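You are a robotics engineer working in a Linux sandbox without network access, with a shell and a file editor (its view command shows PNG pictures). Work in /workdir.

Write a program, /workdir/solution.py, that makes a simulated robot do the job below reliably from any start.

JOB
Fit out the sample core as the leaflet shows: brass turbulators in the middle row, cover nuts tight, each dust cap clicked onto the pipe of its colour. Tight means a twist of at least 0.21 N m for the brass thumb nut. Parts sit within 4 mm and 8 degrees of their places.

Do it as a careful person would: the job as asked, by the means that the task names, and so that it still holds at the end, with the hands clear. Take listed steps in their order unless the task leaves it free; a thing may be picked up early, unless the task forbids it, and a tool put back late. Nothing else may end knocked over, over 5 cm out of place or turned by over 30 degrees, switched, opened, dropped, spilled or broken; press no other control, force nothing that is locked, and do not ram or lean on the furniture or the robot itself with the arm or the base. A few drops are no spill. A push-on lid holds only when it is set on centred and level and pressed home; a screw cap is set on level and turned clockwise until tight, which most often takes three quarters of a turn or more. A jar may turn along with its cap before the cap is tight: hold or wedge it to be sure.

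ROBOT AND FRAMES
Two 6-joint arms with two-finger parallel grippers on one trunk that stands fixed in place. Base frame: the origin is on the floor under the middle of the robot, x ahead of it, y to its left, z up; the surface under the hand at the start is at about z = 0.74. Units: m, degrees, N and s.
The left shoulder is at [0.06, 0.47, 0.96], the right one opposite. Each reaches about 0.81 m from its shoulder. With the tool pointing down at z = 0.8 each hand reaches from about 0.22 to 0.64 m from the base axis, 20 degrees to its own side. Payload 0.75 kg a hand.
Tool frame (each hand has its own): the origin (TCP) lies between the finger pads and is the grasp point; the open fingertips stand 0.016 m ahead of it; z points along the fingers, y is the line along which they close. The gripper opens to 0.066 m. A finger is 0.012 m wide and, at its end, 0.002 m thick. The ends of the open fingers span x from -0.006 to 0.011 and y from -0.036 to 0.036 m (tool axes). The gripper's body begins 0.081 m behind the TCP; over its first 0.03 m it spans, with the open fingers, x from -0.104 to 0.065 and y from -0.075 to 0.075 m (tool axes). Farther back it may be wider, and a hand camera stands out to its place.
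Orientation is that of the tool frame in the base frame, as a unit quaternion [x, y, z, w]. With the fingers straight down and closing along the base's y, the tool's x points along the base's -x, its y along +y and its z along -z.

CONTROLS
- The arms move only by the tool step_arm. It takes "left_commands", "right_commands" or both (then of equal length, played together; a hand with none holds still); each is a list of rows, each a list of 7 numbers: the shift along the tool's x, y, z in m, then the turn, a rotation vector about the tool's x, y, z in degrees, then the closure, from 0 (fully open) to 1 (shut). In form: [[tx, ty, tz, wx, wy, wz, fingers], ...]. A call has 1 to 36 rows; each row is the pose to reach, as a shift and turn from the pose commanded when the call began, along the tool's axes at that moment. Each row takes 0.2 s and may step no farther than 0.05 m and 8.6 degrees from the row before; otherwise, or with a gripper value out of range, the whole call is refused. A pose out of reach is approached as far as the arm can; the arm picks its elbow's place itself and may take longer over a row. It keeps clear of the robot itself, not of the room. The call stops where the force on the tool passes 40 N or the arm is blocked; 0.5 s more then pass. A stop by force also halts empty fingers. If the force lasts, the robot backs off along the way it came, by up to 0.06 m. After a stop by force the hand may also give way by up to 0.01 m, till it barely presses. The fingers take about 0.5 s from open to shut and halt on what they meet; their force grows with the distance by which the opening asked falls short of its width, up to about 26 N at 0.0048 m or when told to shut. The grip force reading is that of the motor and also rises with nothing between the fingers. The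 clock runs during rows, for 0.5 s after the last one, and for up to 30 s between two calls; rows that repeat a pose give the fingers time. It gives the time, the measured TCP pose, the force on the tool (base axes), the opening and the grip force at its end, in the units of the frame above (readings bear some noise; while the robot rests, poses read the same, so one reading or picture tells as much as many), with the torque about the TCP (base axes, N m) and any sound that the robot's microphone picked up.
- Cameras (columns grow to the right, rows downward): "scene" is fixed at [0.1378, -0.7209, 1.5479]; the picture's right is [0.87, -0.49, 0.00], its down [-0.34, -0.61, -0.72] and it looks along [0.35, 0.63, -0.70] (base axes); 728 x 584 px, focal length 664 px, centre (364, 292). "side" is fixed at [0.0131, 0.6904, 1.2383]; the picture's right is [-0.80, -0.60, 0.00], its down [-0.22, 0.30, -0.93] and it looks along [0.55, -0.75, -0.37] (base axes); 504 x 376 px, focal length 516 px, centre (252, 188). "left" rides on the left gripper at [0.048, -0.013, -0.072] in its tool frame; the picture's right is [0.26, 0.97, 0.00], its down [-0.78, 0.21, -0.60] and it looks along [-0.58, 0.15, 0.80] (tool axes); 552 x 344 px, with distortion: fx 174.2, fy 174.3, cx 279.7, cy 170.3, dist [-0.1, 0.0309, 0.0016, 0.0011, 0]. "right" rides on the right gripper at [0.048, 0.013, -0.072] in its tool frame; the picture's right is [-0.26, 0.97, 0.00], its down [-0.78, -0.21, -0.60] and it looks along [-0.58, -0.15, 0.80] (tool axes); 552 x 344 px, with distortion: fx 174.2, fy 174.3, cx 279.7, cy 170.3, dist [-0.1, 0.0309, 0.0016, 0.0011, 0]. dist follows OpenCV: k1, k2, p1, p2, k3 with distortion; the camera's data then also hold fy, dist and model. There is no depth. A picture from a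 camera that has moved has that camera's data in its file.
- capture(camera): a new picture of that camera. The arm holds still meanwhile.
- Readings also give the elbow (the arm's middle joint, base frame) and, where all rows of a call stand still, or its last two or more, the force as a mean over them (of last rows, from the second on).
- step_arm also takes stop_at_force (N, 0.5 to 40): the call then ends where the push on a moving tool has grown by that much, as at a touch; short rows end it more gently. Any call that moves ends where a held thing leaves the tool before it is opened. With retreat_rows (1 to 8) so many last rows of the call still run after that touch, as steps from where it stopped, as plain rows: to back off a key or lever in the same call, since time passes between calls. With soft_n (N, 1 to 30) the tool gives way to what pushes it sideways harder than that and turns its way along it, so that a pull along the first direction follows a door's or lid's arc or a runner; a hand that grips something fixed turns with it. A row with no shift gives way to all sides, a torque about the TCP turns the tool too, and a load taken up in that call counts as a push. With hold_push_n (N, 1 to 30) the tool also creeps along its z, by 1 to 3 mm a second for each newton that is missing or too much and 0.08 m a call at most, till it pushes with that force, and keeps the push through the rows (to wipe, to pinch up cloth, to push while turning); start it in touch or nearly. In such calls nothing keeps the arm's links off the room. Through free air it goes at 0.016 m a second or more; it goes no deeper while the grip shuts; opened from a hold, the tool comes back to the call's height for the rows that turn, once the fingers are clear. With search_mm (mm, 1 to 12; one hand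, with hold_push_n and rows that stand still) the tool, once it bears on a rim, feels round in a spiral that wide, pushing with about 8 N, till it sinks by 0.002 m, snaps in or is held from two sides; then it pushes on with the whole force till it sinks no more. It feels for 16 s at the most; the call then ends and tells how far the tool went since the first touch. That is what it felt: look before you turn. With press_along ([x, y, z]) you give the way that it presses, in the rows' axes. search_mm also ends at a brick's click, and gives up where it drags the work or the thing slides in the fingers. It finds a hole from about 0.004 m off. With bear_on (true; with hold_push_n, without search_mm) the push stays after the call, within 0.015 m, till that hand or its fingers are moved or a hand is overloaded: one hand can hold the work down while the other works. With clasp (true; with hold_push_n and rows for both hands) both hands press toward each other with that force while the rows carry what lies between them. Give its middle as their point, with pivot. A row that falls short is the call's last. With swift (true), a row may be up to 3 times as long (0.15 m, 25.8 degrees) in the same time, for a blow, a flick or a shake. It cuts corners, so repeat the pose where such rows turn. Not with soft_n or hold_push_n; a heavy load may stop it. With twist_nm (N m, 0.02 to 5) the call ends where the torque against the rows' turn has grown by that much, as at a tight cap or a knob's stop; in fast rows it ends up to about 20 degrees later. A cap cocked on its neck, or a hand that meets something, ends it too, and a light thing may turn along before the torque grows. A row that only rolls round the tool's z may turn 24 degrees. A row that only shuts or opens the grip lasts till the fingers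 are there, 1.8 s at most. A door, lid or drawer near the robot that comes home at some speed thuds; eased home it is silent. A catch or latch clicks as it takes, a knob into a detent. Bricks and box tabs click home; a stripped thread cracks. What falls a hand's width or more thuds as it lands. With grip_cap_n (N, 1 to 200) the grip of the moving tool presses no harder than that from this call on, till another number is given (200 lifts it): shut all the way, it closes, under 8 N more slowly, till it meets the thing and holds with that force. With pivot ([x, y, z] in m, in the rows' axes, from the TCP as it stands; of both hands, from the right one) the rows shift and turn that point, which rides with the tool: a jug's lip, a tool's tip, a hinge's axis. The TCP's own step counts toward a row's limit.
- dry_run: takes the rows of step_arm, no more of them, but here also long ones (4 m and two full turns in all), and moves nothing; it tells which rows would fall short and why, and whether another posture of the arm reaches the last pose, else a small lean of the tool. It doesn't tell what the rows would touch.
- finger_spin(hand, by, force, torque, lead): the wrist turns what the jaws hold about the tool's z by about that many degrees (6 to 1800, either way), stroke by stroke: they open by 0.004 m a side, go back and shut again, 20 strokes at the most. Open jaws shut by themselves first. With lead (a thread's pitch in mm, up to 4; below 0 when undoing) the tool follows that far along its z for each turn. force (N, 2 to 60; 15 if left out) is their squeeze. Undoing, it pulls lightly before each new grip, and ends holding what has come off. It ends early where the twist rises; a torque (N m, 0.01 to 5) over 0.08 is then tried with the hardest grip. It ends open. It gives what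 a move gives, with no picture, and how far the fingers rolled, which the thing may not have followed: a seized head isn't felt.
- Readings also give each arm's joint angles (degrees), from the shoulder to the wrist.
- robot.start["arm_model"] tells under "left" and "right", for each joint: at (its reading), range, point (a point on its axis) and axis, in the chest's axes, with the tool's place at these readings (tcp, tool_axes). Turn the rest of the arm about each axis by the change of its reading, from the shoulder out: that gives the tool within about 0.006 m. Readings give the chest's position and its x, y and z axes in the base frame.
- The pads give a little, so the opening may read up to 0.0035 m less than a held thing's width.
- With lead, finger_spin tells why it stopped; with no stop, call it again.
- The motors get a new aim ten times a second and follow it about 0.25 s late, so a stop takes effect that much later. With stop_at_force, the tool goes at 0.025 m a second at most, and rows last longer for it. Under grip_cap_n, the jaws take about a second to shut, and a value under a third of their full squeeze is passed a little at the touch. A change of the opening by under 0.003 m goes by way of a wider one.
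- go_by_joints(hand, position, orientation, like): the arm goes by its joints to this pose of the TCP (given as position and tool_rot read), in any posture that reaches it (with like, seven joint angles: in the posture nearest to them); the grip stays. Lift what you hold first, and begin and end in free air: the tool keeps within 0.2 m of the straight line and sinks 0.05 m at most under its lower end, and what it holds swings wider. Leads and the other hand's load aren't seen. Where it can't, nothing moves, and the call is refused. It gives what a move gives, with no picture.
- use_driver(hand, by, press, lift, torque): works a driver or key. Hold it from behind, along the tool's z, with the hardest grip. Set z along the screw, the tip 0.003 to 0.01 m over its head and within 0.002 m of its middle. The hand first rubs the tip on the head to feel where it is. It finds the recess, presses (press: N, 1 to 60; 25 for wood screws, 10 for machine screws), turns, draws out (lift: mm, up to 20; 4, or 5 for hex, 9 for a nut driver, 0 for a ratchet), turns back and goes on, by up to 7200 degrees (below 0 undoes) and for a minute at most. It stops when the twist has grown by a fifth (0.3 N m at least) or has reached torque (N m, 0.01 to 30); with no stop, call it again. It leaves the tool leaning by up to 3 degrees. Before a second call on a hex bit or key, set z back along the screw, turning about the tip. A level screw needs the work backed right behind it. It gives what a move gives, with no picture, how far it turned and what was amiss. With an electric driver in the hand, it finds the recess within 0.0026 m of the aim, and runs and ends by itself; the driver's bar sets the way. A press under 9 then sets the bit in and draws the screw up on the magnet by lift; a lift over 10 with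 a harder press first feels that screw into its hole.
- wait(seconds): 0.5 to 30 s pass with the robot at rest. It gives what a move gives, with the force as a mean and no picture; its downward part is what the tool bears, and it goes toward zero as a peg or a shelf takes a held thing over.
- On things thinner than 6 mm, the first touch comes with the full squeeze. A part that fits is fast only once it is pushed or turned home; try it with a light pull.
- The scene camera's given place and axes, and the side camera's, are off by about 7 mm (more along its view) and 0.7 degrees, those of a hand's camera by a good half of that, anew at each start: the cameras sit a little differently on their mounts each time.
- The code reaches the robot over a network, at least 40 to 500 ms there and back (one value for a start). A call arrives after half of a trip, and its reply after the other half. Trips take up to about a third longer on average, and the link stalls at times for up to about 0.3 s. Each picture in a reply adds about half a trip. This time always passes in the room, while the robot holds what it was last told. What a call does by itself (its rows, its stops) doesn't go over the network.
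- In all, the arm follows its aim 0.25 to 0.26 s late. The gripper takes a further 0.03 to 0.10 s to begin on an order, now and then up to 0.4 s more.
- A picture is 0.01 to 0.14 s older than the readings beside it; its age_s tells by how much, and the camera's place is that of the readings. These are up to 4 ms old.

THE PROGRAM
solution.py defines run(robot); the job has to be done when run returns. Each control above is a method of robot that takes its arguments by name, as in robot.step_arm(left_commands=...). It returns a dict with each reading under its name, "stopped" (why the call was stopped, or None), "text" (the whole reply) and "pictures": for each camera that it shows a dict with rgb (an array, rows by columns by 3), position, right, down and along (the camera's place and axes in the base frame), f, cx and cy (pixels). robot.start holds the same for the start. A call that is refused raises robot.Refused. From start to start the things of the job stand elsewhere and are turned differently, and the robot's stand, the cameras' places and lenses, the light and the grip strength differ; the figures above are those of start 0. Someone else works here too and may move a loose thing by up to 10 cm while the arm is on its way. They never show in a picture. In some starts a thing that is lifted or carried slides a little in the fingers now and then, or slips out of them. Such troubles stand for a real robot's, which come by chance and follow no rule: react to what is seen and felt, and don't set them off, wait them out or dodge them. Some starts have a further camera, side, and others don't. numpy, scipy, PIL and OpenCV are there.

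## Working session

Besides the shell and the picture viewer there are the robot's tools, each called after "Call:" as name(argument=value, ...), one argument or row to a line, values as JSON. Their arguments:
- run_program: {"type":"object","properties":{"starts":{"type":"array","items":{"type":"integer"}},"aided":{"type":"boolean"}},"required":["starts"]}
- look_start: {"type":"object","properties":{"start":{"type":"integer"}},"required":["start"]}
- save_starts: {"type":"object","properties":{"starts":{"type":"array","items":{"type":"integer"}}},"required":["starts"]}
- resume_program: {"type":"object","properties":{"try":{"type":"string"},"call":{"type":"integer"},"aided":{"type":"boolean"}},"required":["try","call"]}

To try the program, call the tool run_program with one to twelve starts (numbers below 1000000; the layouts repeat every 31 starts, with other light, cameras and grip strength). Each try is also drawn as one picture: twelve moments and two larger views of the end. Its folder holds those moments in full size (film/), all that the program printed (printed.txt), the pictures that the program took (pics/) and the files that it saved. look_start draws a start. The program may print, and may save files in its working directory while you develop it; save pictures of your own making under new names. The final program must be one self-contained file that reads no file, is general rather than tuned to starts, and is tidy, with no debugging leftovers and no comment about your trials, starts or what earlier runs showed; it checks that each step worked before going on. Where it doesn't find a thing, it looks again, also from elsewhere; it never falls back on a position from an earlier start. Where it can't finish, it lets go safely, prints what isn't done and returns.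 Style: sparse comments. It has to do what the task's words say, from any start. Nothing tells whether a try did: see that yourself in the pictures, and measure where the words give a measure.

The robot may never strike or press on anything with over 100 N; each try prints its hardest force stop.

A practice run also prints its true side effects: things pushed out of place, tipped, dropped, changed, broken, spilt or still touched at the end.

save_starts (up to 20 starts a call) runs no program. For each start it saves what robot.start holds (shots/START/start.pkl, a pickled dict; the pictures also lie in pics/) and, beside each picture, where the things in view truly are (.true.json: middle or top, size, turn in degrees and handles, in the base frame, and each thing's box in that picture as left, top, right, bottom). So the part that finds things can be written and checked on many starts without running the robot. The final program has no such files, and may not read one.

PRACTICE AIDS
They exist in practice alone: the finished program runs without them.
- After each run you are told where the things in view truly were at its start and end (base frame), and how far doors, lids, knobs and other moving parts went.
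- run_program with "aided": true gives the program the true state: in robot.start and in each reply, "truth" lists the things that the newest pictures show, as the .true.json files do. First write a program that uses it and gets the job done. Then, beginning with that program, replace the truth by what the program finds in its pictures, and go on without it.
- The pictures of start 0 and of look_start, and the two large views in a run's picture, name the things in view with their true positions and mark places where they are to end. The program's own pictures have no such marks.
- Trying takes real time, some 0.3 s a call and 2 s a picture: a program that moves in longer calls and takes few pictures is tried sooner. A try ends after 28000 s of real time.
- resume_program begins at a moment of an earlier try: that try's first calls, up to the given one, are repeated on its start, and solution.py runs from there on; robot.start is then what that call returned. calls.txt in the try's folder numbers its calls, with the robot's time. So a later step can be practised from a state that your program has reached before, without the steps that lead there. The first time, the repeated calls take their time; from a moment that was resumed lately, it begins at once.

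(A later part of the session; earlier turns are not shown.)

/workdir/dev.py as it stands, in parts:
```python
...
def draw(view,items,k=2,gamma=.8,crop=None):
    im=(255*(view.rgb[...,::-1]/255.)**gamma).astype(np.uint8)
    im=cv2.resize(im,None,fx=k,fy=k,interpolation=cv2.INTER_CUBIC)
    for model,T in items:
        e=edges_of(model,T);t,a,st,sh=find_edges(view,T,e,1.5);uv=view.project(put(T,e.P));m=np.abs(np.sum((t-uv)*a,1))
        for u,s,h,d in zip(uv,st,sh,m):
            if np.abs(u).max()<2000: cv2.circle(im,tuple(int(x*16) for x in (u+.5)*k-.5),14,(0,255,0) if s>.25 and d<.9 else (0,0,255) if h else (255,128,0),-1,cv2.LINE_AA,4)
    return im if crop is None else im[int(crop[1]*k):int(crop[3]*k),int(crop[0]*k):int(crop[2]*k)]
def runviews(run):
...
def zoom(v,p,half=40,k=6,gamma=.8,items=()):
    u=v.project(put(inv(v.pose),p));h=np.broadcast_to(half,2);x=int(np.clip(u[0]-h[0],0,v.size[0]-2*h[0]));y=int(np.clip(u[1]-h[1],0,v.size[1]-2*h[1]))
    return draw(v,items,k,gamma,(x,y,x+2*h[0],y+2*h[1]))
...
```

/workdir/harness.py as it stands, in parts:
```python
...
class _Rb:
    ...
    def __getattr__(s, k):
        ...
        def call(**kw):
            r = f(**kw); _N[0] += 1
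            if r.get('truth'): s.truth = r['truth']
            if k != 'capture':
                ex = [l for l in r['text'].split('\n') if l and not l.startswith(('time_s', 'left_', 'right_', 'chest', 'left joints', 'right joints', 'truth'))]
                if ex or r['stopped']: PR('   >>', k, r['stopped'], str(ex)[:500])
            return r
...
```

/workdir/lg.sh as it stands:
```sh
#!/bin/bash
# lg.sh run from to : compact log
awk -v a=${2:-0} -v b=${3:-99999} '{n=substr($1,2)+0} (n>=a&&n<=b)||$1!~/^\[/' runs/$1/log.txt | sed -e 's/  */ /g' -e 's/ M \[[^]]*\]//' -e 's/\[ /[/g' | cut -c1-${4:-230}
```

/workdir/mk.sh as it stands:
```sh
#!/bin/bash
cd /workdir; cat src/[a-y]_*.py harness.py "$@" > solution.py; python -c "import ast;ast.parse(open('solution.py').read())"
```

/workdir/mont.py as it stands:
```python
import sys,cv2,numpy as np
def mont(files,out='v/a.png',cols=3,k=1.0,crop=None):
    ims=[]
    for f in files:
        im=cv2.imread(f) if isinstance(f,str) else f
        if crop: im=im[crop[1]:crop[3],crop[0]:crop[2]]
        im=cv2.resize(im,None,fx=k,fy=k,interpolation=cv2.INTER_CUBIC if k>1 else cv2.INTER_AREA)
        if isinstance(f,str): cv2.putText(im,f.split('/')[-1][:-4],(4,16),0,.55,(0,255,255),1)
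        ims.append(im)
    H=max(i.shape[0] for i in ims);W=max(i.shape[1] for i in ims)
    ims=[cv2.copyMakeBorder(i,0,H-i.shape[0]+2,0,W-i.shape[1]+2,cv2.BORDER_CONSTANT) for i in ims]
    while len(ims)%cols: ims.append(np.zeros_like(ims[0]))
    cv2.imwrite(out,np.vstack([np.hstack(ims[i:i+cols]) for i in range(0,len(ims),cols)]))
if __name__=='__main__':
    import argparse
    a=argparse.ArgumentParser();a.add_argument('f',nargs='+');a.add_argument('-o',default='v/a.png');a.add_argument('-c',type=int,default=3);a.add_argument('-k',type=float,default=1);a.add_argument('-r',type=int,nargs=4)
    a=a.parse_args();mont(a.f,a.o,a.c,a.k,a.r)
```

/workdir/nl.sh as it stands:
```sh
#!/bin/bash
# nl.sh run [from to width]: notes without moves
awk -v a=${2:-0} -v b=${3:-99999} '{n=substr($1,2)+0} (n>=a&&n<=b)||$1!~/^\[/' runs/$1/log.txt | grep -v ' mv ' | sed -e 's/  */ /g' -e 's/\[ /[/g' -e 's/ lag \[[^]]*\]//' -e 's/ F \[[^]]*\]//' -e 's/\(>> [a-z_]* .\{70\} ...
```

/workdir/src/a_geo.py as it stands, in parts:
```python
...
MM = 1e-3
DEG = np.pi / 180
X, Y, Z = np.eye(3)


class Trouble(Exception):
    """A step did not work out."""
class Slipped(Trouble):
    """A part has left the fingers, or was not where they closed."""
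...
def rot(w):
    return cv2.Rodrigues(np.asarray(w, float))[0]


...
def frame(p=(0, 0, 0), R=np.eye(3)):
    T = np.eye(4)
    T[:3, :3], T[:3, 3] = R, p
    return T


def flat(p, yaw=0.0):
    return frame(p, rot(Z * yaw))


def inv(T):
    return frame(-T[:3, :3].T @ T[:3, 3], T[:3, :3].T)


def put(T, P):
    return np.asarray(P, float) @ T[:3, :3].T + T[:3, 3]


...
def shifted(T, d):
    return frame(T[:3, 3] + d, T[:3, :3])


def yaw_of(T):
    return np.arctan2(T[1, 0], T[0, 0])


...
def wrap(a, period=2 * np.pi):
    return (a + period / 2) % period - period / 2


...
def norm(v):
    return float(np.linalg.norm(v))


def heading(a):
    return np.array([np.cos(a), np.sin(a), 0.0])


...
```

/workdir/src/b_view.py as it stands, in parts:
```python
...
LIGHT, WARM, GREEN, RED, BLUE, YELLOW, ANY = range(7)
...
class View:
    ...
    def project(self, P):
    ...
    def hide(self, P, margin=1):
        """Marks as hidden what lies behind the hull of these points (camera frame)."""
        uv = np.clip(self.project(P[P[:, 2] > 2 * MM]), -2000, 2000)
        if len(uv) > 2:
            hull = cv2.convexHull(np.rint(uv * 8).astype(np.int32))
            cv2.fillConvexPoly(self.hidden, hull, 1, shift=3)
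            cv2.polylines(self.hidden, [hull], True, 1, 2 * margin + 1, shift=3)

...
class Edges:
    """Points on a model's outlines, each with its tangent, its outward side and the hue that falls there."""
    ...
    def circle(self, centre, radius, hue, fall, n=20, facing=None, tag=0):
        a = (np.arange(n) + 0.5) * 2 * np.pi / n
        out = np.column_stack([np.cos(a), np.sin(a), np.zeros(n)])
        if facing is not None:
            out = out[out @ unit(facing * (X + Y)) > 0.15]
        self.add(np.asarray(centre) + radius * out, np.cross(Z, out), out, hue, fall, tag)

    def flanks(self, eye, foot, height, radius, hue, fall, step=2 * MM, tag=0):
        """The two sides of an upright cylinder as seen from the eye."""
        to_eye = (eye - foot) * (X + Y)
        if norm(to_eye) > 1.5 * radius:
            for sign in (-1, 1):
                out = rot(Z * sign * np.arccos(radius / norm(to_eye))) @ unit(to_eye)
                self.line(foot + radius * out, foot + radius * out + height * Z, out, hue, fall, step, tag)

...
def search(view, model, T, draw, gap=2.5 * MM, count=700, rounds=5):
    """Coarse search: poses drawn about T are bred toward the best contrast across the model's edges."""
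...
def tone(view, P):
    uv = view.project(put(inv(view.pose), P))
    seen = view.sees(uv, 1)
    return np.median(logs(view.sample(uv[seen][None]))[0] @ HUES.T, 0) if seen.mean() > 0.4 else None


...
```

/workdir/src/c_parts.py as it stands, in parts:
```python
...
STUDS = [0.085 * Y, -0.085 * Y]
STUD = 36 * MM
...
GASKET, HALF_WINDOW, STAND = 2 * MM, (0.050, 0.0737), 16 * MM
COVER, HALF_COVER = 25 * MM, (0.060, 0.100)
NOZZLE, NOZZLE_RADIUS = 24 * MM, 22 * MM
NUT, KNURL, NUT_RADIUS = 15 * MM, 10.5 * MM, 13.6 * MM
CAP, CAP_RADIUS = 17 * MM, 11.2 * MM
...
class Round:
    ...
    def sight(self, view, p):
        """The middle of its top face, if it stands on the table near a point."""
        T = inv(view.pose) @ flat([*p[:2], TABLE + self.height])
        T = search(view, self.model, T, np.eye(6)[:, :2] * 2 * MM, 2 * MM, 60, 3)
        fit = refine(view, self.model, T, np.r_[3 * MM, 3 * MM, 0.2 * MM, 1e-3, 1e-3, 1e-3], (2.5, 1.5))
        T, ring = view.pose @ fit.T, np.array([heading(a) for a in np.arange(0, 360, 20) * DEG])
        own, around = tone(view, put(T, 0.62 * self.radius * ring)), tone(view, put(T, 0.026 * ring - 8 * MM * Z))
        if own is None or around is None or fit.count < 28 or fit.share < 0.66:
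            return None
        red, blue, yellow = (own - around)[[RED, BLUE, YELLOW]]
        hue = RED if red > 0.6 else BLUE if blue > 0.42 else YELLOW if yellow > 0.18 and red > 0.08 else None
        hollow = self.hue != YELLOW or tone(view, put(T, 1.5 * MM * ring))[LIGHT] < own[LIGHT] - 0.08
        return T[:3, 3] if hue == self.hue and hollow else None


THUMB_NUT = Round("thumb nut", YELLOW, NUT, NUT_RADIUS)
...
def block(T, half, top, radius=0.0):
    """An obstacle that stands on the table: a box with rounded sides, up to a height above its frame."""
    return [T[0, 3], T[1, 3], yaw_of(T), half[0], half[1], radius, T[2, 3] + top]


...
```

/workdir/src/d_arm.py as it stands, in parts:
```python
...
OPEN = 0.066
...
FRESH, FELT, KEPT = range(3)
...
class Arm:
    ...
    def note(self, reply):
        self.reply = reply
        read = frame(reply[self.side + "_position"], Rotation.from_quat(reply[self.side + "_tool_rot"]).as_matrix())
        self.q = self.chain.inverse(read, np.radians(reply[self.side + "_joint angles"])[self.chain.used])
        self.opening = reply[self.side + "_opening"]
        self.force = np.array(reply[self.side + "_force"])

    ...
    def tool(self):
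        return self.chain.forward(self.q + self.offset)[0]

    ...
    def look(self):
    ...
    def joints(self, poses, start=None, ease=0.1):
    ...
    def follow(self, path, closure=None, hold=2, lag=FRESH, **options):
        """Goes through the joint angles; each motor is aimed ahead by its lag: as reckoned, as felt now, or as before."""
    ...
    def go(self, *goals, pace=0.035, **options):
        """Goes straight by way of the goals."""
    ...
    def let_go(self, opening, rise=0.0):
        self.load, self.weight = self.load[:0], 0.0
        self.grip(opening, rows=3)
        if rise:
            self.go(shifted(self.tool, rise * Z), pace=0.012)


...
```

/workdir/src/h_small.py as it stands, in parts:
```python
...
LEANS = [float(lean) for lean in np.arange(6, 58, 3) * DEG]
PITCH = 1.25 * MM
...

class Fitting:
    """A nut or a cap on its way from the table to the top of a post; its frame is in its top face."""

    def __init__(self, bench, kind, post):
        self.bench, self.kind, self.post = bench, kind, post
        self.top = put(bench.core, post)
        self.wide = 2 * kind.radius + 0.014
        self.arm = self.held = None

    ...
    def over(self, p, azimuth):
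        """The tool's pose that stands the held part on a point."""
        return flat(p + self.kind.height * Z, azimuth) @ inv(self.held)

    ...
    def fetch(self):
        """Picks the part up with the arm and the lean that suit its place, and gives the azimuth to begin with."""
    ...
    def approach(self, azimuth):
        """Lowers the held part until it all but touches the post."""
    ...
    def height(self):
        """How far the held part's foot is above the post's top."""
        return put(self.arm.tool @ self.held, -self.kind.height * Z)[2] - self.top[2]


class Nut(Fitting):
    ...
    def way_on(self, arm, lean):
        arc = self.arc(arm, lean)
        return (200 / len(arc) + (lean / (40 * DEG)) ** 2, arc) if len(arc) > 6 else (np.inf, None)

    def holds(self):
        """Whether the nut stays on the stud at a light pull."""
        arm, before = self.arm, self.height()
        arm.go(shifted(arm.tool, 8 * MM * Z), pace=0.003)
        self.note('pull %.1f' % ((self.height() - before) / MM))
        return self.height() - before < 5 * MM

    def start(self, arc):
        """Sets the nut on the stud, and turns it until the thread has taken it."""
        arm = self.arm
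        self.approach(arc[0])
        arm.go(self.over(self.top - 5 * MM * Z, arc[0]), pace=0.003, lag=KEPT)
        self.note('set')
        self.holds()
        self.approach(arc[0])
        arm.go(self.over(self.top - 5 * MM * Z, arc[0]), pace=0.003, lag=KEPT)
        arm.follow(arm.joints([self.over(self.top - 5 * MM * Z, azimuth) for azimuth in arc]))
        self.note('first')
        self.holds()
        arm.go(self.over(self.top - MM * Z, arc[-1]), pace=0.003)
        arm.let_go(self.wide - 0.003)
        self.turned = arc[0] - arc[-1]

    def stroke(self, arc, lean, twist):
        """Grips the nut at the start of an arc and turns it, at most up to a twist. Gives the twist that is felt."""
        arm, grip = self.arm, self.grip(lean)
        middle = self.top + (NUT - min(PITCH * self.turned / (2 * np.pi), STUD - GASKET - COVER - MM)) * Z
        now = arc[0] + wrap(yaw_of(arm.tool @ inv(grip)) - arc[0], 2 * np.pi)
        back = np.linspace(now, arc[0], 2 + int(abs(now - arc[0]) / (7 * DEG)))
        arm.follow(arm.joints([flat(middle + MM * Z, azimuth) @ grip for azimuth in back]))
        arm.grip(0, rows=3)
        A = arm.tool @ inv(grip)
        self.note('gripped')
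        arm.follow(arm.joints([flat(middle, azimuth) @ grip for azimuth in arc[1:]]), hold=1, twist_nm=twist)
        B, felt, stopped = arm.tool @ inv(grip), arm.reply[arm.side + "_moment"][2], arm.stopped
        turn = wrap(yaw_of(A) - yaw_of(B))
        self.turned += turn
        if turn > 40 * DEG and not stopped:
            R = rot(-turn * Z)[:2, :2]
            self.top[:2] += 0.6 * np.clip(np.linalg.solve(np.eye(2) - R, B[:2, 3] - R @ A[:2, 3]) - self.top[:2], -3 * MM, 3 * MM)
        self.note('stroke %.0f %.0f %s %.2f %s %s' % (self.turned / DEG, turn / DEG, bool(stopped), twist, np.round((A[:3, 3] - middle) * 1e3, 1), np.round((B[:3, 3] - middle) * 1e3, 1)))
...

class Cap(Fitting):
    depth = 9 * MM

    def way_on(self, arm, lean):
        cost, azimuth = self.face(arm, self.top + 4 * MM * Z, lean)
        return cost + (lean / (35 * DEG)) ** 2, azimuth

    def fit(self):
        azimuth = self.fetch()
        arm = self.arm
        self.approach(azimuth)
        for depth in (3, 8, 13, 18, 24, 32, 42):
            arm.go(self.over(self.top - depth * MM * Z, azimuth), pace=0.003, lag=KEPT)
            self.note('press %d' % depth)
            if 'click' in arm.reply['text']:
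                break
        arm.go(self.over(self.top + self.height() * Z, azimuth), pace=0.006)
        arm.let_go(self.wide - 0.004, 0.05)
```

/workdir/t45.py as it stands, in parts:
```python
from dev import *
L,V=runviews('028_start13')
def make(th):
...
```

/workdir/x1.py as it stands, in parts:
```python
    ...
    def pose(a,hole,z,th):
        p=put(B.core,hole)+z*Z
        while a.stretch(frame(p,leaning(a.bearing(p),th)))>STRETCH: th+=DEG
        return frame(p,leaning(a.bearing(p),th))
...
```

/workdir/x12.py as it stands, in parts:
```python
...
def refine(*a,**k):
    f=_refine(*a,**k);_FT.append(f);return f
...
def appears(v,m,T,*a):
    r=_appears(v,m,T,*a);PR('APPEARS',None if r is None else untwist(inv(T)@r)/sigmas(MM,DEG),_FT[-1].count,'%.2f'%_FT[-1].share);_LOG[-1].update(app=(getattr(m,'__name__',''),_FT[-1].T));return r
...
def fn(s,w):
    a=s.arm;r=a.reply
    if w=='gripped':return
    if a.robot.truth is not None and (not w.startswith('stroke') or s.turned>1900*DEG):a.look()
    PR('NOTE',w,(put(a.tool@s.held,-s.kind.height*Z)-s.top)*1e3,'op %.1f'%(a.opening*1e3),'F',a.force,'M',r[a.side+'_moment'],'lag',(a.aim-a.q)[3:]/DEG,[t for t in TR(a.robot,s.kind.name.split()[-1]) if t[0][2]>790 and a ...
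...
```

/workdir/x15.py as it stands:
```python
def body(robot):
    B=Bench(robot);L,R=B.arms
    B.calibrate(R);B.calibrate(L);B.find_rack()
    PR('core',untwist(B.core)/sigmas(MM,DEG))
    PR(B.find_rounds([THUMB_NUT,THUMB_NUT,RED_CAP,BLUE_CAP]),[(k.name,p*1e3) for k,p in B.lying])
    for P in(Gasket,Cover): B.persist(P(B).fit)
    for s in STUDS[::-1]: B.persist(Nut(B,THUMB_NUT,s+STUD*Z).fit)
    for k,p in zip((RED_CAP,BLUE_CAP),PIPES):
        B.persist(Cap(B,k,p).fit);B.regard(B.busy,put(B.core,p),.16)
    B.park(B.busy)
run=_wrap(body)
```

```bash
cd /workdir && sed -i "s/| grep -v ' mv ' |/| grep -v -e ' mv ' -e 'None \\\\[.stops so far' |/" nl.sh && sed -i "s/'right joints', 'truth'/'right joints', 'truth', 'stops so far'/" harness.py && cat > t51.py <<'E'
from dev import *
L,V=runviews('030_start24');ims=[]
for v in V:
    if v.log.get('name')=='thumb nut':
        T=inv(v.mount)@v.log['held'];print(v.n,v.log['held'][:3,3]*1e3)
        u=v.project(T[:3,3]);x,y=int(u[0])-60,int(u[1])-50
        ims.append(draw(v,[(THUMB_NUT.model,T)],4,.7,(220,130,350,240)))
cv2.imwrite('v/a.png',np.vstack([np.hstack(ims[:2]),np.hstack(ims[2:4])]))
E
python t51.py
```

```text
131 [1.69 0.22 5.48]
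145 [3.21 0.24 5.49]
286 [0.9  0.22 5.54]
300 [2.26 0.19 4.97]
```

View /workdir/v/a.png

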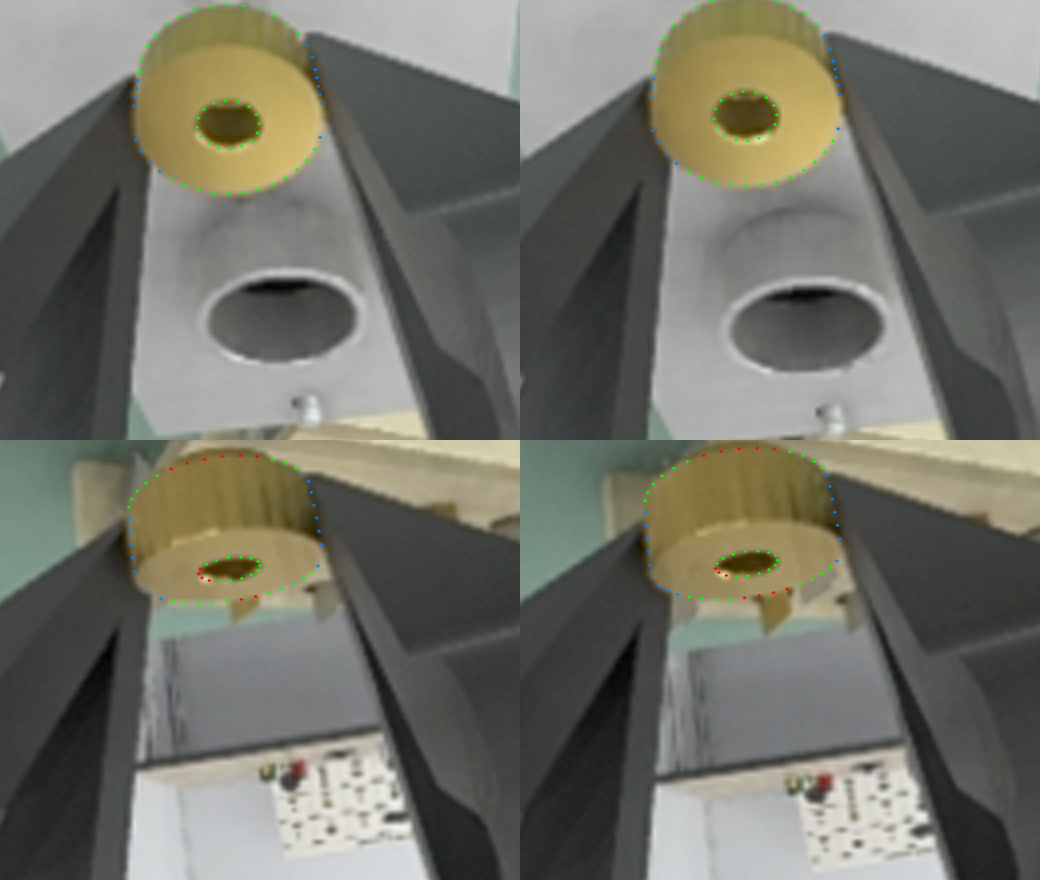

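```bash
cd /workdir && cat > t51.py <<'E'
from dev import *
ims=[]
for run in ('030_start24','030_start0','028_start25','028_start13'):
  L,V=runviews(run)
  for v in V:
    if v.log.get('name')=='thumb nut':
        nut=(v.tool@v.log['held'])[:3,3];s=min((put(L['core'],s+STUD*Z) for s in STUDS),key=lambda s:norm(s-nut))
        if norm((s-nut)[:2])>.02: continue
        print(run,v.n,end='; ')
        ims.append(zoom(v,s,(26,26),5,.9))
ims+=[ims[0]*0]*(-len(ims)%4)
cv2.imwrite('v/a.png',np.vstack([np.hstack(ims[i:i+4]) for i in range(0,len(ims),4)]))
E
python t51.py; ./nl.sh 030_start0 120 400 170 | grep -v -E 'stroke ([0-9]{3}|1[0-9]{3}) ' | cut -c1-170 | head -60
```

```text
030_start24 131; 030_start24 145; 030_start24 286; 030_start24 300; 030_start0 154; 030_start0 168; 028_start25 153; 028_start13 141; [124] INHAND cover [-0.46 -0.2 0.05 -0.08 0.05 0.25] 83 0.65 holes [-0.38 -0.7 -5.38 0.25 -0.69 -4.02] op 43.1
[126] INHAND cover [-0.55 -0.21 0.02 -0.27 0.21 0.5 ] 87 0.68 holes [-1.81 -0.05 -8.18 -1.07 -0.04 -6.72] op 43.4
[128] INHAND cover [-0.62 0.05 -0.02 -0.07 -0.16 0.58] 79 0.62 holes [0.14 0.84 -12.77 0.65 0.84 -12.96] op 43.4
[130] PICK thumb nut right [374.7 -37.75 754.99] lean 6 az 54
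[142] PICK thumb nut right [281.81 -316.46 755. ] lean 6 az -15
[154] HOVER [533.77 -151.6 848.01] az 100 [-0.33 0.11 1.3 -0.03 -0.5 0. ] [(44, 1.0), (44, 1.0)]
[154] APPEARS [0.73 1.11 0.54 0.22 -0.2 -0.11] 169 0.76
[162] NOTE docked [-0.42 -1.11 -0.3 ] op 26.4 M [-0.15, 0.21, -0.01] [([535, -155, 855], 49.0, 0)]
[164] NOTE set [-0.25 -1. -0.33] op 26.4 M [-0.16, 0.11, -0.04] [([535, -155, 855], 49.0, 0)]
[166] NOTE pull 7.4 [0.35 0.04 6.77] op 26.6 M [0.06, -0.13, -0.01] [([536, -154, 861], 51.0, 0)]
[168] HOVER [534.29 -150.52 848.23] az 100 [-0.36 -0.01 -0.65 -0.05 -0.66 0. ] [(45, 1.0), (45, 1.0)]
[168] APPEARS [0.6 1.45 0.65 0.19 -0.03 -0.01] 181 0.80
[176] NOTE docked [-0.57 -0.97 0.11] op 26.6 M [-0.17, 0.24, 0.05] [([535, -155, 855], 52.0, 0)]
[179] NOTE first [0.21 -1.59 -0.48] op 26.4 M [0.24, -0.02, 0.1] [([535, -155, 854], -79.0, 0)]
[181] NOTE pull 2.2 [-0.38 -1.41 1.28] op 26.4 M [0.02, -0.24, 0.02] [([535, -155, 855], -78.0, 0)]
[244] NOTE stroke 2107 132 False 0.15 [-0.1 0.8 0.9] [0.8 -0.3 0.2] [-0.85 0.59 -6.58] op 26.5 M [-0.11, 0.3, 0.05] [([535, -155, 848], 76.0, 0)]
[248] >> step_arm stopped in row 8 (right hand): the torque grew by the amount asked; th
[250] NOTE stroke 2142 35 True 0.15 [-0.1 0.3 1.4] [0.3 1.3 1.3] [-0.43 -0.03 -6.26] op 26.5 M [0.0, 0.17, -0.04] [([535, -155, 847], 47.0, 0)]
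[254] >> step_arm stopped in row 7 (right hand): the torque grew by the amount asked; th
[256] NOTE stroke 2153 11 True 0.15 [-0.1 0.4 1.8] [-0.2 0.2 1.7] [-0.47 -1.75 -6.02] op 26.3 M [0.02, -0.06, -0.03] [([535, -155, 847], 42.0, 0)]
[260] >> step_arm stopped in row 8 (right hand): the torque grew by the amount asked; th
[262] NOTE stroke 2170 17 True 0.20 [-0.1 0.1 1.9] [-0.4 0.6 1.9] [-0.53 -0.71 -5.91] op 26.1 M [0.0, 0.06, -0.03] [([535, -155, 847], 38.0, 0)]
[266] >> step_arm stopped in row 9 (right hand): the torque grew by the amount asked; th
[268] NOTE stroke 2189 19 True 0.24 [-0.1 0.5 1.5] [-0. 1.5 1.7] [-0.33 -0.23 -6.05] op 26.2 M [-0.01, 0.02, 0.01] [([535, -155, 847], 36.0, 0)]
[272] >> step_arm stopped in row 10 (right hand): the torque grew by the amount asked; t
[274] NOTE stroke 2210 22 True 0.28 [-0.3 0.5 2. ] [-0. 1.8 2. ] [-0.46 0.46 -5.85] op 26.5 M [0.05, -0.06, 0.01] [([535, -155, 847], 34.0, 0)]
[278] >> step_arm stopped in row 11 (right hand): the torque grew by the amount asked; t
[280] NOTE stroke 2235 24 True 0.32 [0. 0.1 1.6] [0. 1.5 1.6] [-0.51 -0.3 -6.45] op 26.5 M [0.02, -0.11, 0.01] [([535, -155, 847], 32.0, 0)]
[285] NOTE stroke 2263 28 False 0.36 [-0.2 0.1 1.3] [0.1 1.2 1.3] [-0.82 -0.56 -6.42] op 26.4 M [0.04, -0.07, 0.37] [([535, -155, 847], 30.0, 0)]
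[290] NOTE stroke 2291 28 False 0.42 [-0.2 0.2 1.4] [-0.2 1.6 1.4] [-0.59 -0.15 -6.55] op 26.5 M [0.13, -0.07, 0.39] [([535, -155, 847], 29.0, 0)]
[295] NOTE stroke 2320 28 False 0.50 [-0.1 0.4 1.7] [-0.1 1.2 1.6] [-0.67 -0.52 -6.39] op 26.4 M [-0.19, 0.13, 0.37] [([535, -155, 847], 28.0, 0)]
[300] PICK thumb nut left [343.68 -10.26 754.99] lean 42 az -89
[308] PICK thumb nut left [343.53 -9.89 754.99] lean 42 az -89
[316] PICK thumb nut left [343.18 -10.05 754.99] lean 42 az -89
[324] PICK thumb nut left [343.56 -10.04 754.99] lean 42 az -89
[329] Traceback (most recent call last):
 File "solution.py", line 1809, in run
 try: body(_Rb(robot))
 ~~~~^^^^^^^^^^^^
 File "solution.py", line 1857, in body
 for s in STUDS[::-1]: B.persist(Nut(B,THUMB_NUT,s+STUD*Z).fit)
 ~~~~~~~~~^^^^^^^^^^^^^^^^^^^^^^^^^^^^^^^
 File "solution.py", line 1027, in persist
 return step()
 File "solution.py", line 1738, in fit
 self.start(self.fetch())
 ~~~~~~~~~~^^
 File "solution.py", line 1655, in fetch
 self.pick(*plan)
 ~~~~~~~~~^^^^^^^
 File "solution.py", line 1835, in fp
 PR('PICK',s.kind.name,arm.side,p*1e3,'lean %.0f az %.0f'%(lean/DEG,az/DEG));_fp(s,arm,p,lean,az)
 ~~~^^^^^^^^^^^^^^^^^
 File "solution.py", line 1602, in pick
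 raise Slipped("the %s has moved" % self.kind.name)
<run_path>.Slipped: the thumb nut has moved
```

View /workdir/v/a.png

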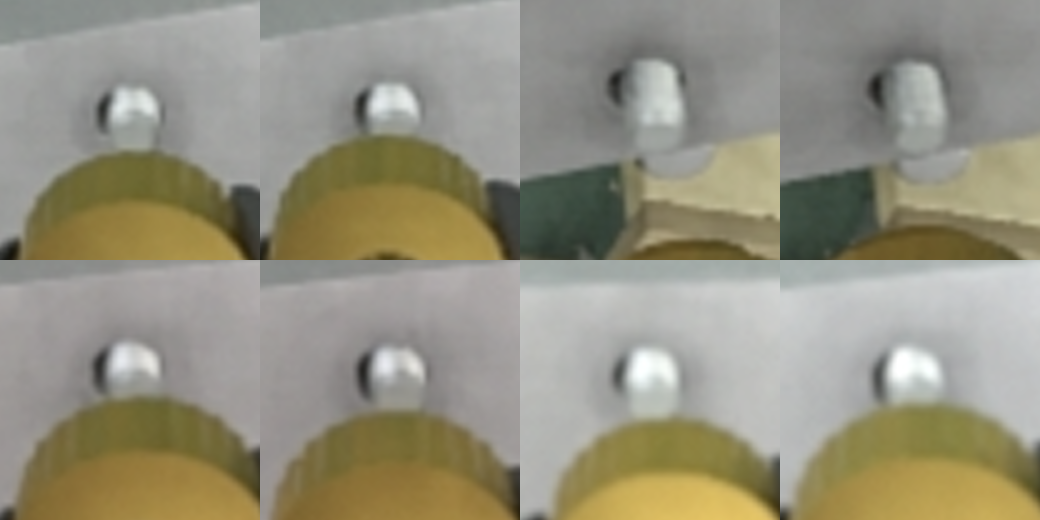

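```bash
cd /workdir && cat > t51.py <<'E'
from dev import *
L,V=runviews('030_start0');p=np.array([343.5,-10,755])*MM
v=[v for v in V if v.n>300][0];k=THUMB_NUT
T = inv(v.pose) @ flat(p)
T = search(v, k.model, T, np.eye(6)[:, :2] * 2 * MM, 2 * MM, 60, 3)
f = refine(v, k.model, T, np.r_[3 * MM, 3 * MM, 0.2 * MM, 1e-3, 1e-3, 1e-3], (2.5, 1.5));print(f.count,f.share,(v.pose@f.T)[:3,3]-p)
T, ring = v.pose @ f.T, np.array([heading(a) for a in np.arange(0, 360, 20) * DEG])
own, around = tone(v, put(T, 0.62 * k.radius * ring)), tone(v, put(T, 0.026 * ring - 8 * MM * Z));print(own,around,tone(v, put(T, 1.5 * MM * ring)))
cv2.imwrite('v/a.png',np.hstack([draw(v,[],1.2)[:400],zoom(v,p,40,5,.8,[(k.model,f.T)])]))
E
python t51.py
```

```text
17 0.29310344827586204 [ 0.    0.01 -0.  ]
[-0.56  0.46 -0.19  0.19 -0.76  0.8   0.  ] [-0.6  -0.12  0.16 -0.16 -0.03 -0.    0.  ] [-1.86  0.36 -0.16  0.16 -0.57  0.61  0.  ]
```

View /workdir/v/a.png

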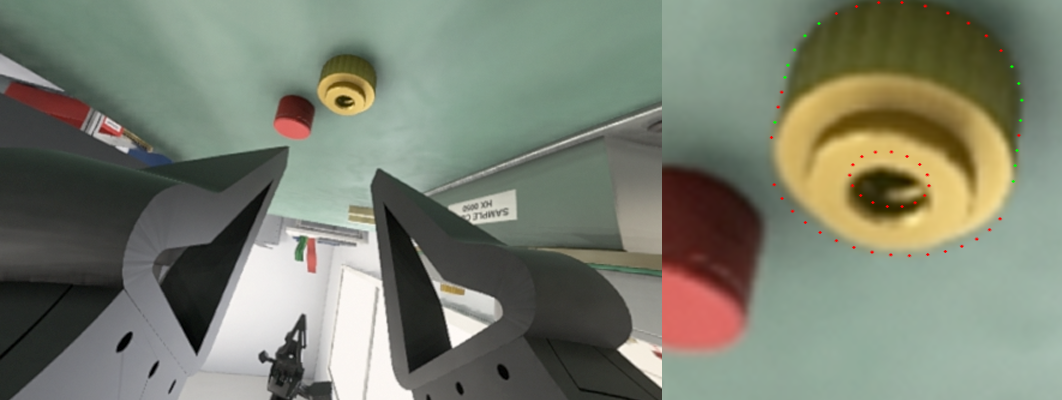

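```bash
cd /workdir && ./lg.sh 030_start0 132 141 200; sed -n 130,142p runs/030_start0/calls.txt | cut -c1-200; grep -l 'left the tool' runs/*/log.txt; grep -h 'left the tool' runs/*/log.txt | cut -c1-100
```

```text
[133] mv r 4 [375.61 -37.3 790.6 ] q [54. 44. 75. -1. 56. -5.] lag [-0.21 -0.33 -0.1 0.44 -0.06 -0.72] F [1.1 2.3 2. ] op 41.0 0.1 t 210.3 
[134] mv r 4 [374.84 -38.72 775.8 ] q [54. 46. 75. -1. 55. -6.] lag [-0.21 -0.52 -0.6 0.37 -0.49 -0.34] F [-4.7 -6.5 1.6] op 41.0 0.0 t 211.8 
[135] mv r 3 [376.46 -36.54 768.32] q [54. 47. 74. -1. 53. -6.] lag [-0.24 -0.53 0.08 0.41 -0.52 -0.08] F [-2. -1.1 0.7] op 41.0 0.0 t 213.1 
[136] mv r 3 [377.58 -35.95 762.73] q [54. 47. 74. -1. 52. -6.] lag [-0.2 -0.58 0.31 0.4 -0.44 0.04] F [1.7 1.7 2.6] op 41.0 0.0 t 214.3 
[137] mv r 2 [377.38 -35.96 761.24] q [54. 47. 75. -1. 52. -6.] lag [0.08 -0.55 0.29 0.35 -0.08 -0.16] F [1.7 1.4 3.1] op 41.0 0.1 t 215.4 
[138] mv r 2 [374.29 -37.67 758.94] q [54. 48. 75. -0. 52. -6.] lag [0.07 -0.62 0.06 -0.08 -0.03 0.1 ] F [-1.6 -3.6 0.9] op 41.0 0.0 t 216.5 
[139] mv r 5 [374.18 -37.76 758.63] q [54. 48. 75. -0. 53. -6.] lag [0.05 -0.72 0.2 0. -0.23 0.04] F [-2.3 -3.2 3.9] op 26.8 26.3 t 218.4 
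[141] mv r 3 [376.59 -35.46 800.29] q [54. 44. 73. -1. 58. -6.] lag [0.03 -3. 0.3 0.27 -0.56 -0.09] F [0.3 -0.8 -3.1] op 46.0 0.1 t 221.5 
 File "solution.py", line 1809, in run
 try: body(_Rb(robot))
 ~~~~^^^^^^^^^^^^
 File "solution.py", line 1857, in body
 for s in STUDS[::-1]: B.persist(Nut(B,THUMB_NUT,s+STUD*Z).fit)
 ~~~~~~~~~^^^^^^^^^^^^^^^^^^^^^^^^^^^^^^^
 File "solution.py", line 1027, in persist
 return step()
 File "solution.py", line 1738, in fit
 self.start(self.fetch())
 ~~~~~~~~~~^^
 File "solution.py", line 1655, in fetch
 self.pick(*plan)
 ~~~~~~~~~^^^^^^^
 File "solution.py", line 1835, in fp
 PR('PICK',s.kind.name,arm.side,p*1e3,'lean %.0f az %.0f'%(lean/DEG,az/DEG));_fp(s,arm,p,lean,az)
 ~~~^^^^^^^^^^^^^^^^^
 File "solution.py", line 1602, in pick
 raise Slipped("the %s has moved" % self.kind.name)
<run_path>.Slipped: the thumb nut has moved

130 205.1 s step_arm
131 208.5 s step_arm
132 208.7 s capture
133 210.3 s step_arm
134 211.8 s step_arm
135 213.1 s step_arm
136 214.3 s step_arm
137 215.4 s step_arm
138 216.5 s step_arm
139 218.4 s step_arm
140 219.9 s step_arm
141 221.5 s step_arm
142 223.2 s step_arm
runs/027_start25/log.txt
runs/028_start13/log.txt
runs/028_start25/log.txt
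[70]    >> step_arm stopped in row 9 (right hand): the held thing left the tool; the commanded pose 
[250]    >> step_arm stopped in row 24 (right hand): the held thing left the tool; the commanded pos
[69]    >> step_arm stopped in row 8 (right hand): the held thing left the tool; the commanded pose 
```

```bash
cd /workdir && cat > t51.py <<'E'
from dev import *
def post_model(radius,length):
    def model(eye):
        e=Edges();e.circle(0*Z,radius,ANY,0.15,20);e.flanks(eye,-length*Z,length,radius,ANY,0.15,MM);return e
    return model
ims=[]
for run in ('030_start24','030_start0','028_start25','028_start13'):
  L,V=runviews(run)
  for v in V:
    if v.log.get('name')=='thumb nut':
        nut=(v.tool@v.log['held'])[:3,3];post=min((s+STUD*Z for s in STUDS),key=lambda s:norm(put(L['core'],s)-nut));s=put(L['core'],post)
        if norm((s-nut)[:2])>.02: continue
        v.hide(put(inv(v.mount)@v.log['held'],THUMB_NUT.rims),1)
        seat=frame((GASKET+COVER)*Z);C=appears(v,covered_model,L['core']@seat)
        T=inv(v.pose)@C@inv(seat)@frame(post);m=post_model(4*MM,8*MM)
        f=refine(v,m,T,np.r_[.8*MM,.8*MM,.1*MM,1e-4,1e-4,1e-4],(2,1.5,1.2))
        print(run,v.n,(put(C@inv(seat),post)-s)*1e3,(inv(T)@f.T)[:3,3]*1e3,f.count,'%.2f'%f.share,np.sqrt(np.diag(f.cov))[:2]*1e3,[t['centre'] for t in v.truth if 'cover' in t['name']],L['core'][:2,3]*1e3)
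        ims.append(zoom(v,s,(16,16),8,.9,[(m,f.T)]))
ims+=[ims[0]*0]*(-len(ims)%4)
cv2.imwrite('v/a.png',np.vstack([np.hstack(ims[i:i+4]) for i in range(0,len(ims),4)]))
E
python t51.py
```

```text
030_start24 131 [ 0.76  1.19 -0.05] [-0.27  0.03 -0.  ] 2 1.00 [0.51 0.8 ] [[0.536, -0.119, 0.839]] [ 532.25 -116.35]
030_start24 145 [ 0.96  0.96 -0.08] [0. 0. 0.] 0 0.00 [0.8 0.8] [[0.536, -0.119, 0.839]] [ 532.25 -116.35]
030_start24 286 [0.46 0.69 0.46] [-0.31  0.41  0.01] 17 0.47 [0.16 0.41] [[0.536, -0.119, 0.839]] [ 532.25 -116.35]
030_start24 300 [0.12 1.17 0.17] [-0.44  0.05  0.  ] 18 0.50 [0.2  0.37] [[0.536, -0.119, 0.839]] [ 532.25 -116.35]
030_start0 154 [0.58 1.09 0.23] [0. 0. 0.] 0 0.00 [0.8 0.8] [[0.536, -0.069, 0.839]] [532.99 -66.61]
030_start0 168 [0.47 1.42 0.35] [-0.08 -0.   -0.  ] 1 1.00 [0.74 0.8 ] [[0.536, -0.069, 0.839]] [532.99 -66.61]
028_start25 153 [1.37 2.32 0.49] [-0.28 -0.01  0.  ] 1 0.25 [0.51 0.8 ] [[0.536, -0.019, 0.839]] [526.36 -26.26]
028_start13 141 [0.67 1.52 0.54] [0. 0. 0.] 0 0.00 [0.8 0.8] [[0.536, -0.069, 0.839]] [533.98 -73.33]
```

View /workdir/v/a.png

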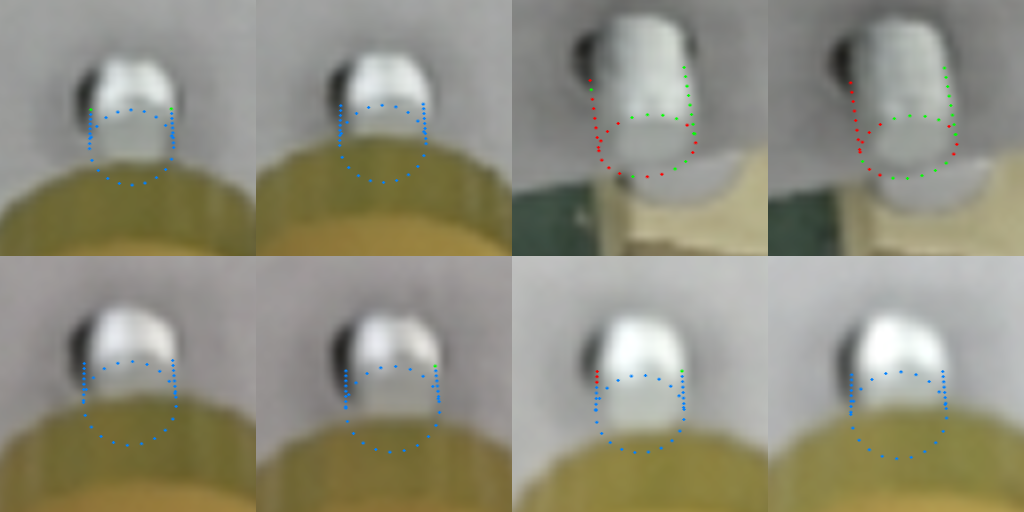

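```bash
cd /workdir && cat > t51.py <<'E'
from dev import *
for r,h in ((13.6,4.45),(13.75,4.45),(13.9,4.45),(13.75,4.2)):
 THUMB_NUT.radius=r*MM;out=[]
 for run in ('030_start24','030_start0','028_start25','028_start13'):
  L,V=runviews(run)
  for v in V:
    if v.log.get('name')=='thumb nut':
        T=inv(v.mount)@v.log['held']
        f=refine(v,THUMB_NUT.model,T,np.r_[2 * MM, 0.4 * MM, 2 * MM, 0.5 * DEG, 2 * DEG, 1e-3])
        out.append(np.r_[(inv(T)@f.T)[[0,2],3]*1e3,f.rms])
 print(r,np.array(out).T)
E
python t51.py
```

```text
13.6 [[-0.14 -0.02 -0.23 -0.39 -0.04  0.03 -0.1  -0.29 -0.11]
 [ 0.22  0.04  0.12  0.18  0.06 -0.08  0.26  0.37  0.31]
 [ 0.33  0.37  0.33  0.32  0.35  0.32  0.26  0.21  0.29]]
13.75 [[ 0.3   0.45  0.05 -0.01  0.38  0.43  0.33  0.23  0.3 ]
 [-0.35 -0.61  0.01  0.02 -0.52 -0.66 -0.28 -0.13 -0.25]
 [ 0.33  0.35  0.34  0.32  0.34  0.28  0.26  0.19  0.28]]
13.9 [[ 0.82  0.93  0.4   0.33  0.85  0.81  0.77  0.64  0.67]
 [-1.   -1.26 -0.12 -0.1  -1.15 -1.21 -0.83 -0.53 -0.78]
 [ 0.33  0.34  0.38  0.35  0.3   0.26  0.27  0.19  0.3 ]]
13.75 [[ 0.3   0.45  0.05 -0.01  0.38  0.43  0.33  0.23  0.3 ]
 [-0.35 -0.61  0.01  0.02 -0.52 -0.66 -0.28 -0.13 -0.25]
 [ 0.33  0.35  0.34  0.32  0.34  0.28  0.26  0.19  0.28]]
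```

```bash
cd /workdir && python - <<'E'
s=open('src/h_small.py').read()
a=s.index('    def holds(self):');b=s.index('class Cap(Fitting)')
s=s[:a]+'''    def holds(self):
        """Whether the nut stays on the stud at a light pull."""
        start, before = self.arm.tool, self.height()
        for pull, give in ((8 * MM, 2.8 * MM), (15 * MM, 7.5 * MM)):
            self.arm.go(shifted(start, pull * Z), pace=0.003)
            self.note('pull %.1f' % ((self.height() - before) / MM))
            if self.height() - before < give:
                self.arm.go(shifted(start, -MM * Z), pace=0.003)
                return True
        return False

    def start(self, arc):
        """Sets the nut on the stud, and turns it until the thread has taken it."""
        arm = self.arm
        for radius in np.array([0, 2.5, 3.5, 3, 4.5]) * MM:
            self.approach(arc[0])
            arm.go(*[self.over(self.top + d - 4 * MM * Z, arc[0]) for d in circling(radius)], pace=0.003, lag=KEPT)
            arm.follow(arm.joints([self.over(self.top - 5 * MM * Z, azimuth) for azimuth in arc]))
            self.note('first')
            if self.holds():
                self.turned = arc[0] - arc[-1]
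                return arm.let_go(self.wide - 0.003)
        raise Trouble("a thumb nut does not take the thread")

    def stroke(self, arc, lean, twist):
        """Grips the nut at the start of an arc and turns it through that; True if this twist stops it."""
        arm, grip = self.arm, self.grip(lean)
        middle = self.top + (NUT - min(PITCH * self.turned / TURN, STUD - GASKET - COVER - MM) - MM) * Z
        now = arc[0] - (arc[0] + 0.5 - yaw_of(arm.tool @ inv(grip))) % TURN + 0.5
        back = np.linspace(now, arc[0], 2 + int(abs(now - arc[0]) / (7 * DEG)))
        arm.follow(arm.joints([flat(middle + MM * Z, azimuth) @ grip for azimuth in back]), 1 - (self.wide - 0.003) / OPEN)
        arm.grip(0, rows=3)
        if abs(arm.opening - 2 * NUT_RADIUS) > 6 * MM:
            raise Slipped("the thumb nut is not on its stud")
        A = arm.tool @ inv(grip)
        arm.follow(arm.joints([flat(middle, azimuth) @ grip for azimuth in arc[1:]]), hold=1, twist_nm=twist)
        B, stopped = arm.tool @ inv(grip), "torque" in (arm.stopped or "")
        turn = wrap(yaw_of(A) - yaw_of(B))
        self.turned += turn
        if turn > 40 * DEG and not stopped:  # the gripped nut leads the hand round the stud's true axis
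            R = rot(-turn * Z)[:2, :2]
            axis = np.linalg.solve(np.eye(2) - R, B[:2, 3] - R @ A[:2, 3])
            self.top[:2] += 0.6 * np.clip(axis - self.top[:2], -3 * MM, 3 * MM)
        self.note('stroke %.0f %.0f %s %.2f' % (self.turned / DEG, turn / DEG, stopped, twist))
        arm.grip(self.wide - 0.003, rows=2)
        return stopped

    def tighten(self):
        """Runs the nut down in long strokes, and tightens it in short ones."""
        lean = min(LEANS, key=lambda lean: self.way_on(self.arm, lean)[0])
        arc = self.arc(self.arm, lean)
        short = np.linspace(arc[0], arc[0] - 30 * DEG, 13)
        while self.turned < 8 * TURN:
            if self.stroke(arc, lean, 0.15) and self.turned > 5 * TURN and self.stroke(short, lean, 0.22):
                for twist in (0.31, 0.28, 0.25, 0.23):
                    if self.stroke(short, lean, twist) and self.stroke(short, lean, twist):
                        return
        raise Trouble("a thumb nut does not get tight")

    def fit(self):
        self.start(self.fetch())
        self.tighten()
        self.arm.let_go(self.wide, 0.04)
        self.bench.standing.append(block(frame(self.top), (0, 0), 7 * MM, NUT_RADIUS))


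'''+s[b:]
s=s.replace('''class Fitting:''','''def circling(radius):
    """A level path that winds out to a radius and back."""
    return [radius * np.sin(a / 4) ** 2 * heading(a) for a in np.linspace(0, 2 * TURN, 21 if radius else 1)]


class Fitting:''')
open('src/h_small.py','w').write(s)
def sub(f,a,b):
    s=open(f).read(); assert s.count(a)>=1,(f,a); open(f,'w').write(s.replace(a,b,1))
sub('src/a_geo.py','DEG = np.pi / 180\n','DEG = np.pi / 180\nTURN = 2 * np.pi\n')
sub('src/c_parts.py','10.5 * MM, 13.6 * MM','10.5 * MM, 13.8 * MM')
sub('src/c_parts.py','''        if own is None or around is None or fit.count < 28 or fit.share < 0.66:''','''        middle = tone(view, put(T, 1.5 * MM * ring))
        if own is None or around is None or middle is None or fit.count < 28 or fit.share < 0.66:''')
sub('src/c_parts.py','tone(view, put(T, 1.5 * MM * ring))[LIGHT] < own','middle[LIGHT] < own')
sub('src/h_small.py',"if 'click' in arm.reply['text']:","if 'click' in arm.heard:")
sub('x12.py',"(not w.startswith('stroke') or s.turned>1900*DEG):a.look()","(not w.startswith('stroke') or s.turned>2000*DEG):a.look()\n    if w.startswith('stroke') and s.turned<2000*DEG and 'True' not in w:return")
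E
./mk.sh x12.py x15.py
```

```text
(no output)
```

Call:
run_program(
  starts=[24,6],
  aided=true,
)

```text
start 24: the program ran to its end; ended at 919 s after 453 calls; force stops 0; side effects: none; picture: runs/031_start24/film.png
truly, at the start (base frame, m): steel turbulator middle [0.464, 0.226, 0.786], turned -130.0 degrees; steel turbulator middle [0.423, 0.157, 0.786], turned -121.0 degrees; steel turbulator middle [0.504, 0.202, 0.786], turned -112.0 degrees; steel turbulator middle [0.483, 0.168, 0.786], turned -130.0 degrees; steel turbulator middle [0.523, 0.144, 0.786], turned -121.0 degrees; steel turbulator middle [0.502, 0.11, 0.786], turned -112.0 degrees; steel turbulator middle [0.583, 0.154, 0.786], turned -130.0 degrees; steel turbulator middle [0.562, 0.12, 0.786], turned -121.0 degrees; brass turbulator middle [0.444, 0.191, 0.786], turned -112.0 degrees; brass turbulator middle [0.462, 0.133, 0.786], turned -130.0 degrees; brass turbulator middle [0.543, 0.178, 0.786], turned -121.0 degrees; header gasket middle [0.535, -0.446, 0.757], turned -55.0 degrees; header cover middle [0.73, -0.38, 0.765], turned -84.0 degrees; brass thumb nut middle [0.535, -0.277, 0.747], turned -108.0 degrees; brass thumb nut middle [0.433, -0.215, 0.747], turned -66.0 degrees; red dust cap middle [0.336, -0.211, 0.748], turned -152.0 degrees
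truly, at the end (base frame, m): steel turbulator middle [0.464, 0.226, 0.786], turned -130.0 degrees; steel turbulator middle [0.504, 0.202, 0.786], turned -112.0 degrees; steel turbulator middle [0.483, 0.168, 0.786], turned -130.0 degrees; steel turbulator middle [0.523, 0.144, 0.786], turned -121.0 degrees; steel turbulator middle [0.502, 0.11, 0.786], turned -112.0 degrees; steel turbulator middle [0.583, 0.154, 0.786], turned -130.0 degrees; steel turbulator middle [0.562, 0.12, 0.786], turned -121.0 degrees; brass turbulator middle [0.462, 0.133, 0.786], turned -130.0 degrees; brass turbulator middle [0.543, 0.178, 0.786], turned -121.0 degrees; header gasket middle [0.534, -0.12, 0.813], turned -90.0 degrees; header cover middle [0.536, -0.121, 0.839], turned -90.0 degrees; brass thumb nut middle [0.535, -0.035, 0.847], turned -85.0 degrees; brass thumb nut middle [0.535, -0.205, 0.847], turned -16.0 degrees; red dust cap middle [0.535, 0.015, 0.811], turned -89.0 degrees; blue dust cap middle [0.535, -0.255, 0.811], turned -76.0 degrees; gasket rest middle [0.535, -0.446, 0.748], turned -55.0 degrees

start 6: the program ran to its end; ended at 1020 s after 478 calls; force stops 0; side effects: none; picture: runs/031_start6/film.png
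truly, at the start (base frame, m): steel turbulator middle [0.447, 0.228, 0.786], turned -71.0 degrees; steel turbulator middle [0.485, 0.158, 0.786], turned -62.0 degrees; steel turbulator middle [0.488, 0.25, 0.786], turned -53.0 degrees; steel turbulator middle [0.506, 0.215, 0.786], turned -71.0 degrees; steel turbulator middle [0.547, 0.237, 0.786], turned -62.0 degrees; steel turbulator middle [0.566, 0.201, 0.786], turned -53.0 degrees; steel turbulator middle [0.569, 0.294, 0.786], turned -71.0 degrees; steel turbulator middle [0.587, 0.258, 0.786], turned -62.0 degrees; brass turbulator middle [0.466, 0.193, 0.786], turned -53.0 degrees; brass turbulator middle [0.525, 0.18, 0.786], turned -71.0 degrees; brass turbulator middle [0.528, 0.272, 0.786], turned -62.0 degrees; header gasket middle [0.48, -0.363, 0.757], turned -92.0 degrees; header cover middle [0.632, -0.323, 0.765], turned -89.0 degrees; brass thumb nut middle [0.261, -0.18, 0.747], turned -85.0 degrees; brass thumb nut middle [0.387, -0.047, 0.747], turned -104.0 degrees; red dust cap middle [0.337, -0.161, 0.748], turned 36.0 degrees
truly, at the end (base frame, m): steel turbulator middle [0.447, 0.228, 0.786], turned -71.0 degrees; steel turbulator middle [0.485, 0.158, 0.786], turned -62.0 degrees; steel turbulator middle [0.488, 0.25, 0.786], turned -53.0 degrees; steel turbulator middle [0.506, 0.215, 0.786], turned -71.0 degrees; steel turbulator middle [0.547, 0.237, 0.786], turned -62.0 degrees; steel turbulator middle [0.566, 0.201, 0.786], turned -53.0 degrees; steel turbulator middle [0.569, 0.294, 0.786], turned -71.0 degrees; steel turbulator middle [0.587, 0.258, 0.786], turned -62.0 degrees; brass turbulator middle [0.466, 0.193, 0.786], turned -53.0 degrees; brass turbulator middle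 [0.525, 0.18, 0.786], turned -71.0 degrees; brass turbulator middle [0.528, 0.272, 0.786], turned -62.0 degrees; header gasket middle [0.535, -0.069, 0.813], turned -90.0 degrees; header cover middle [0.536, -0.069, 0.839], turned -90.0 degrees; brass thumb nut middle [0.535, 0.015, 0.847], turned 6.0 degrees; brass thumb nut middle [0.535, -0.155, 0.847], turned -74.0 degrees; red dust cap middle [0.535, 0.065, 0.811], turned 49.0 degrees
```

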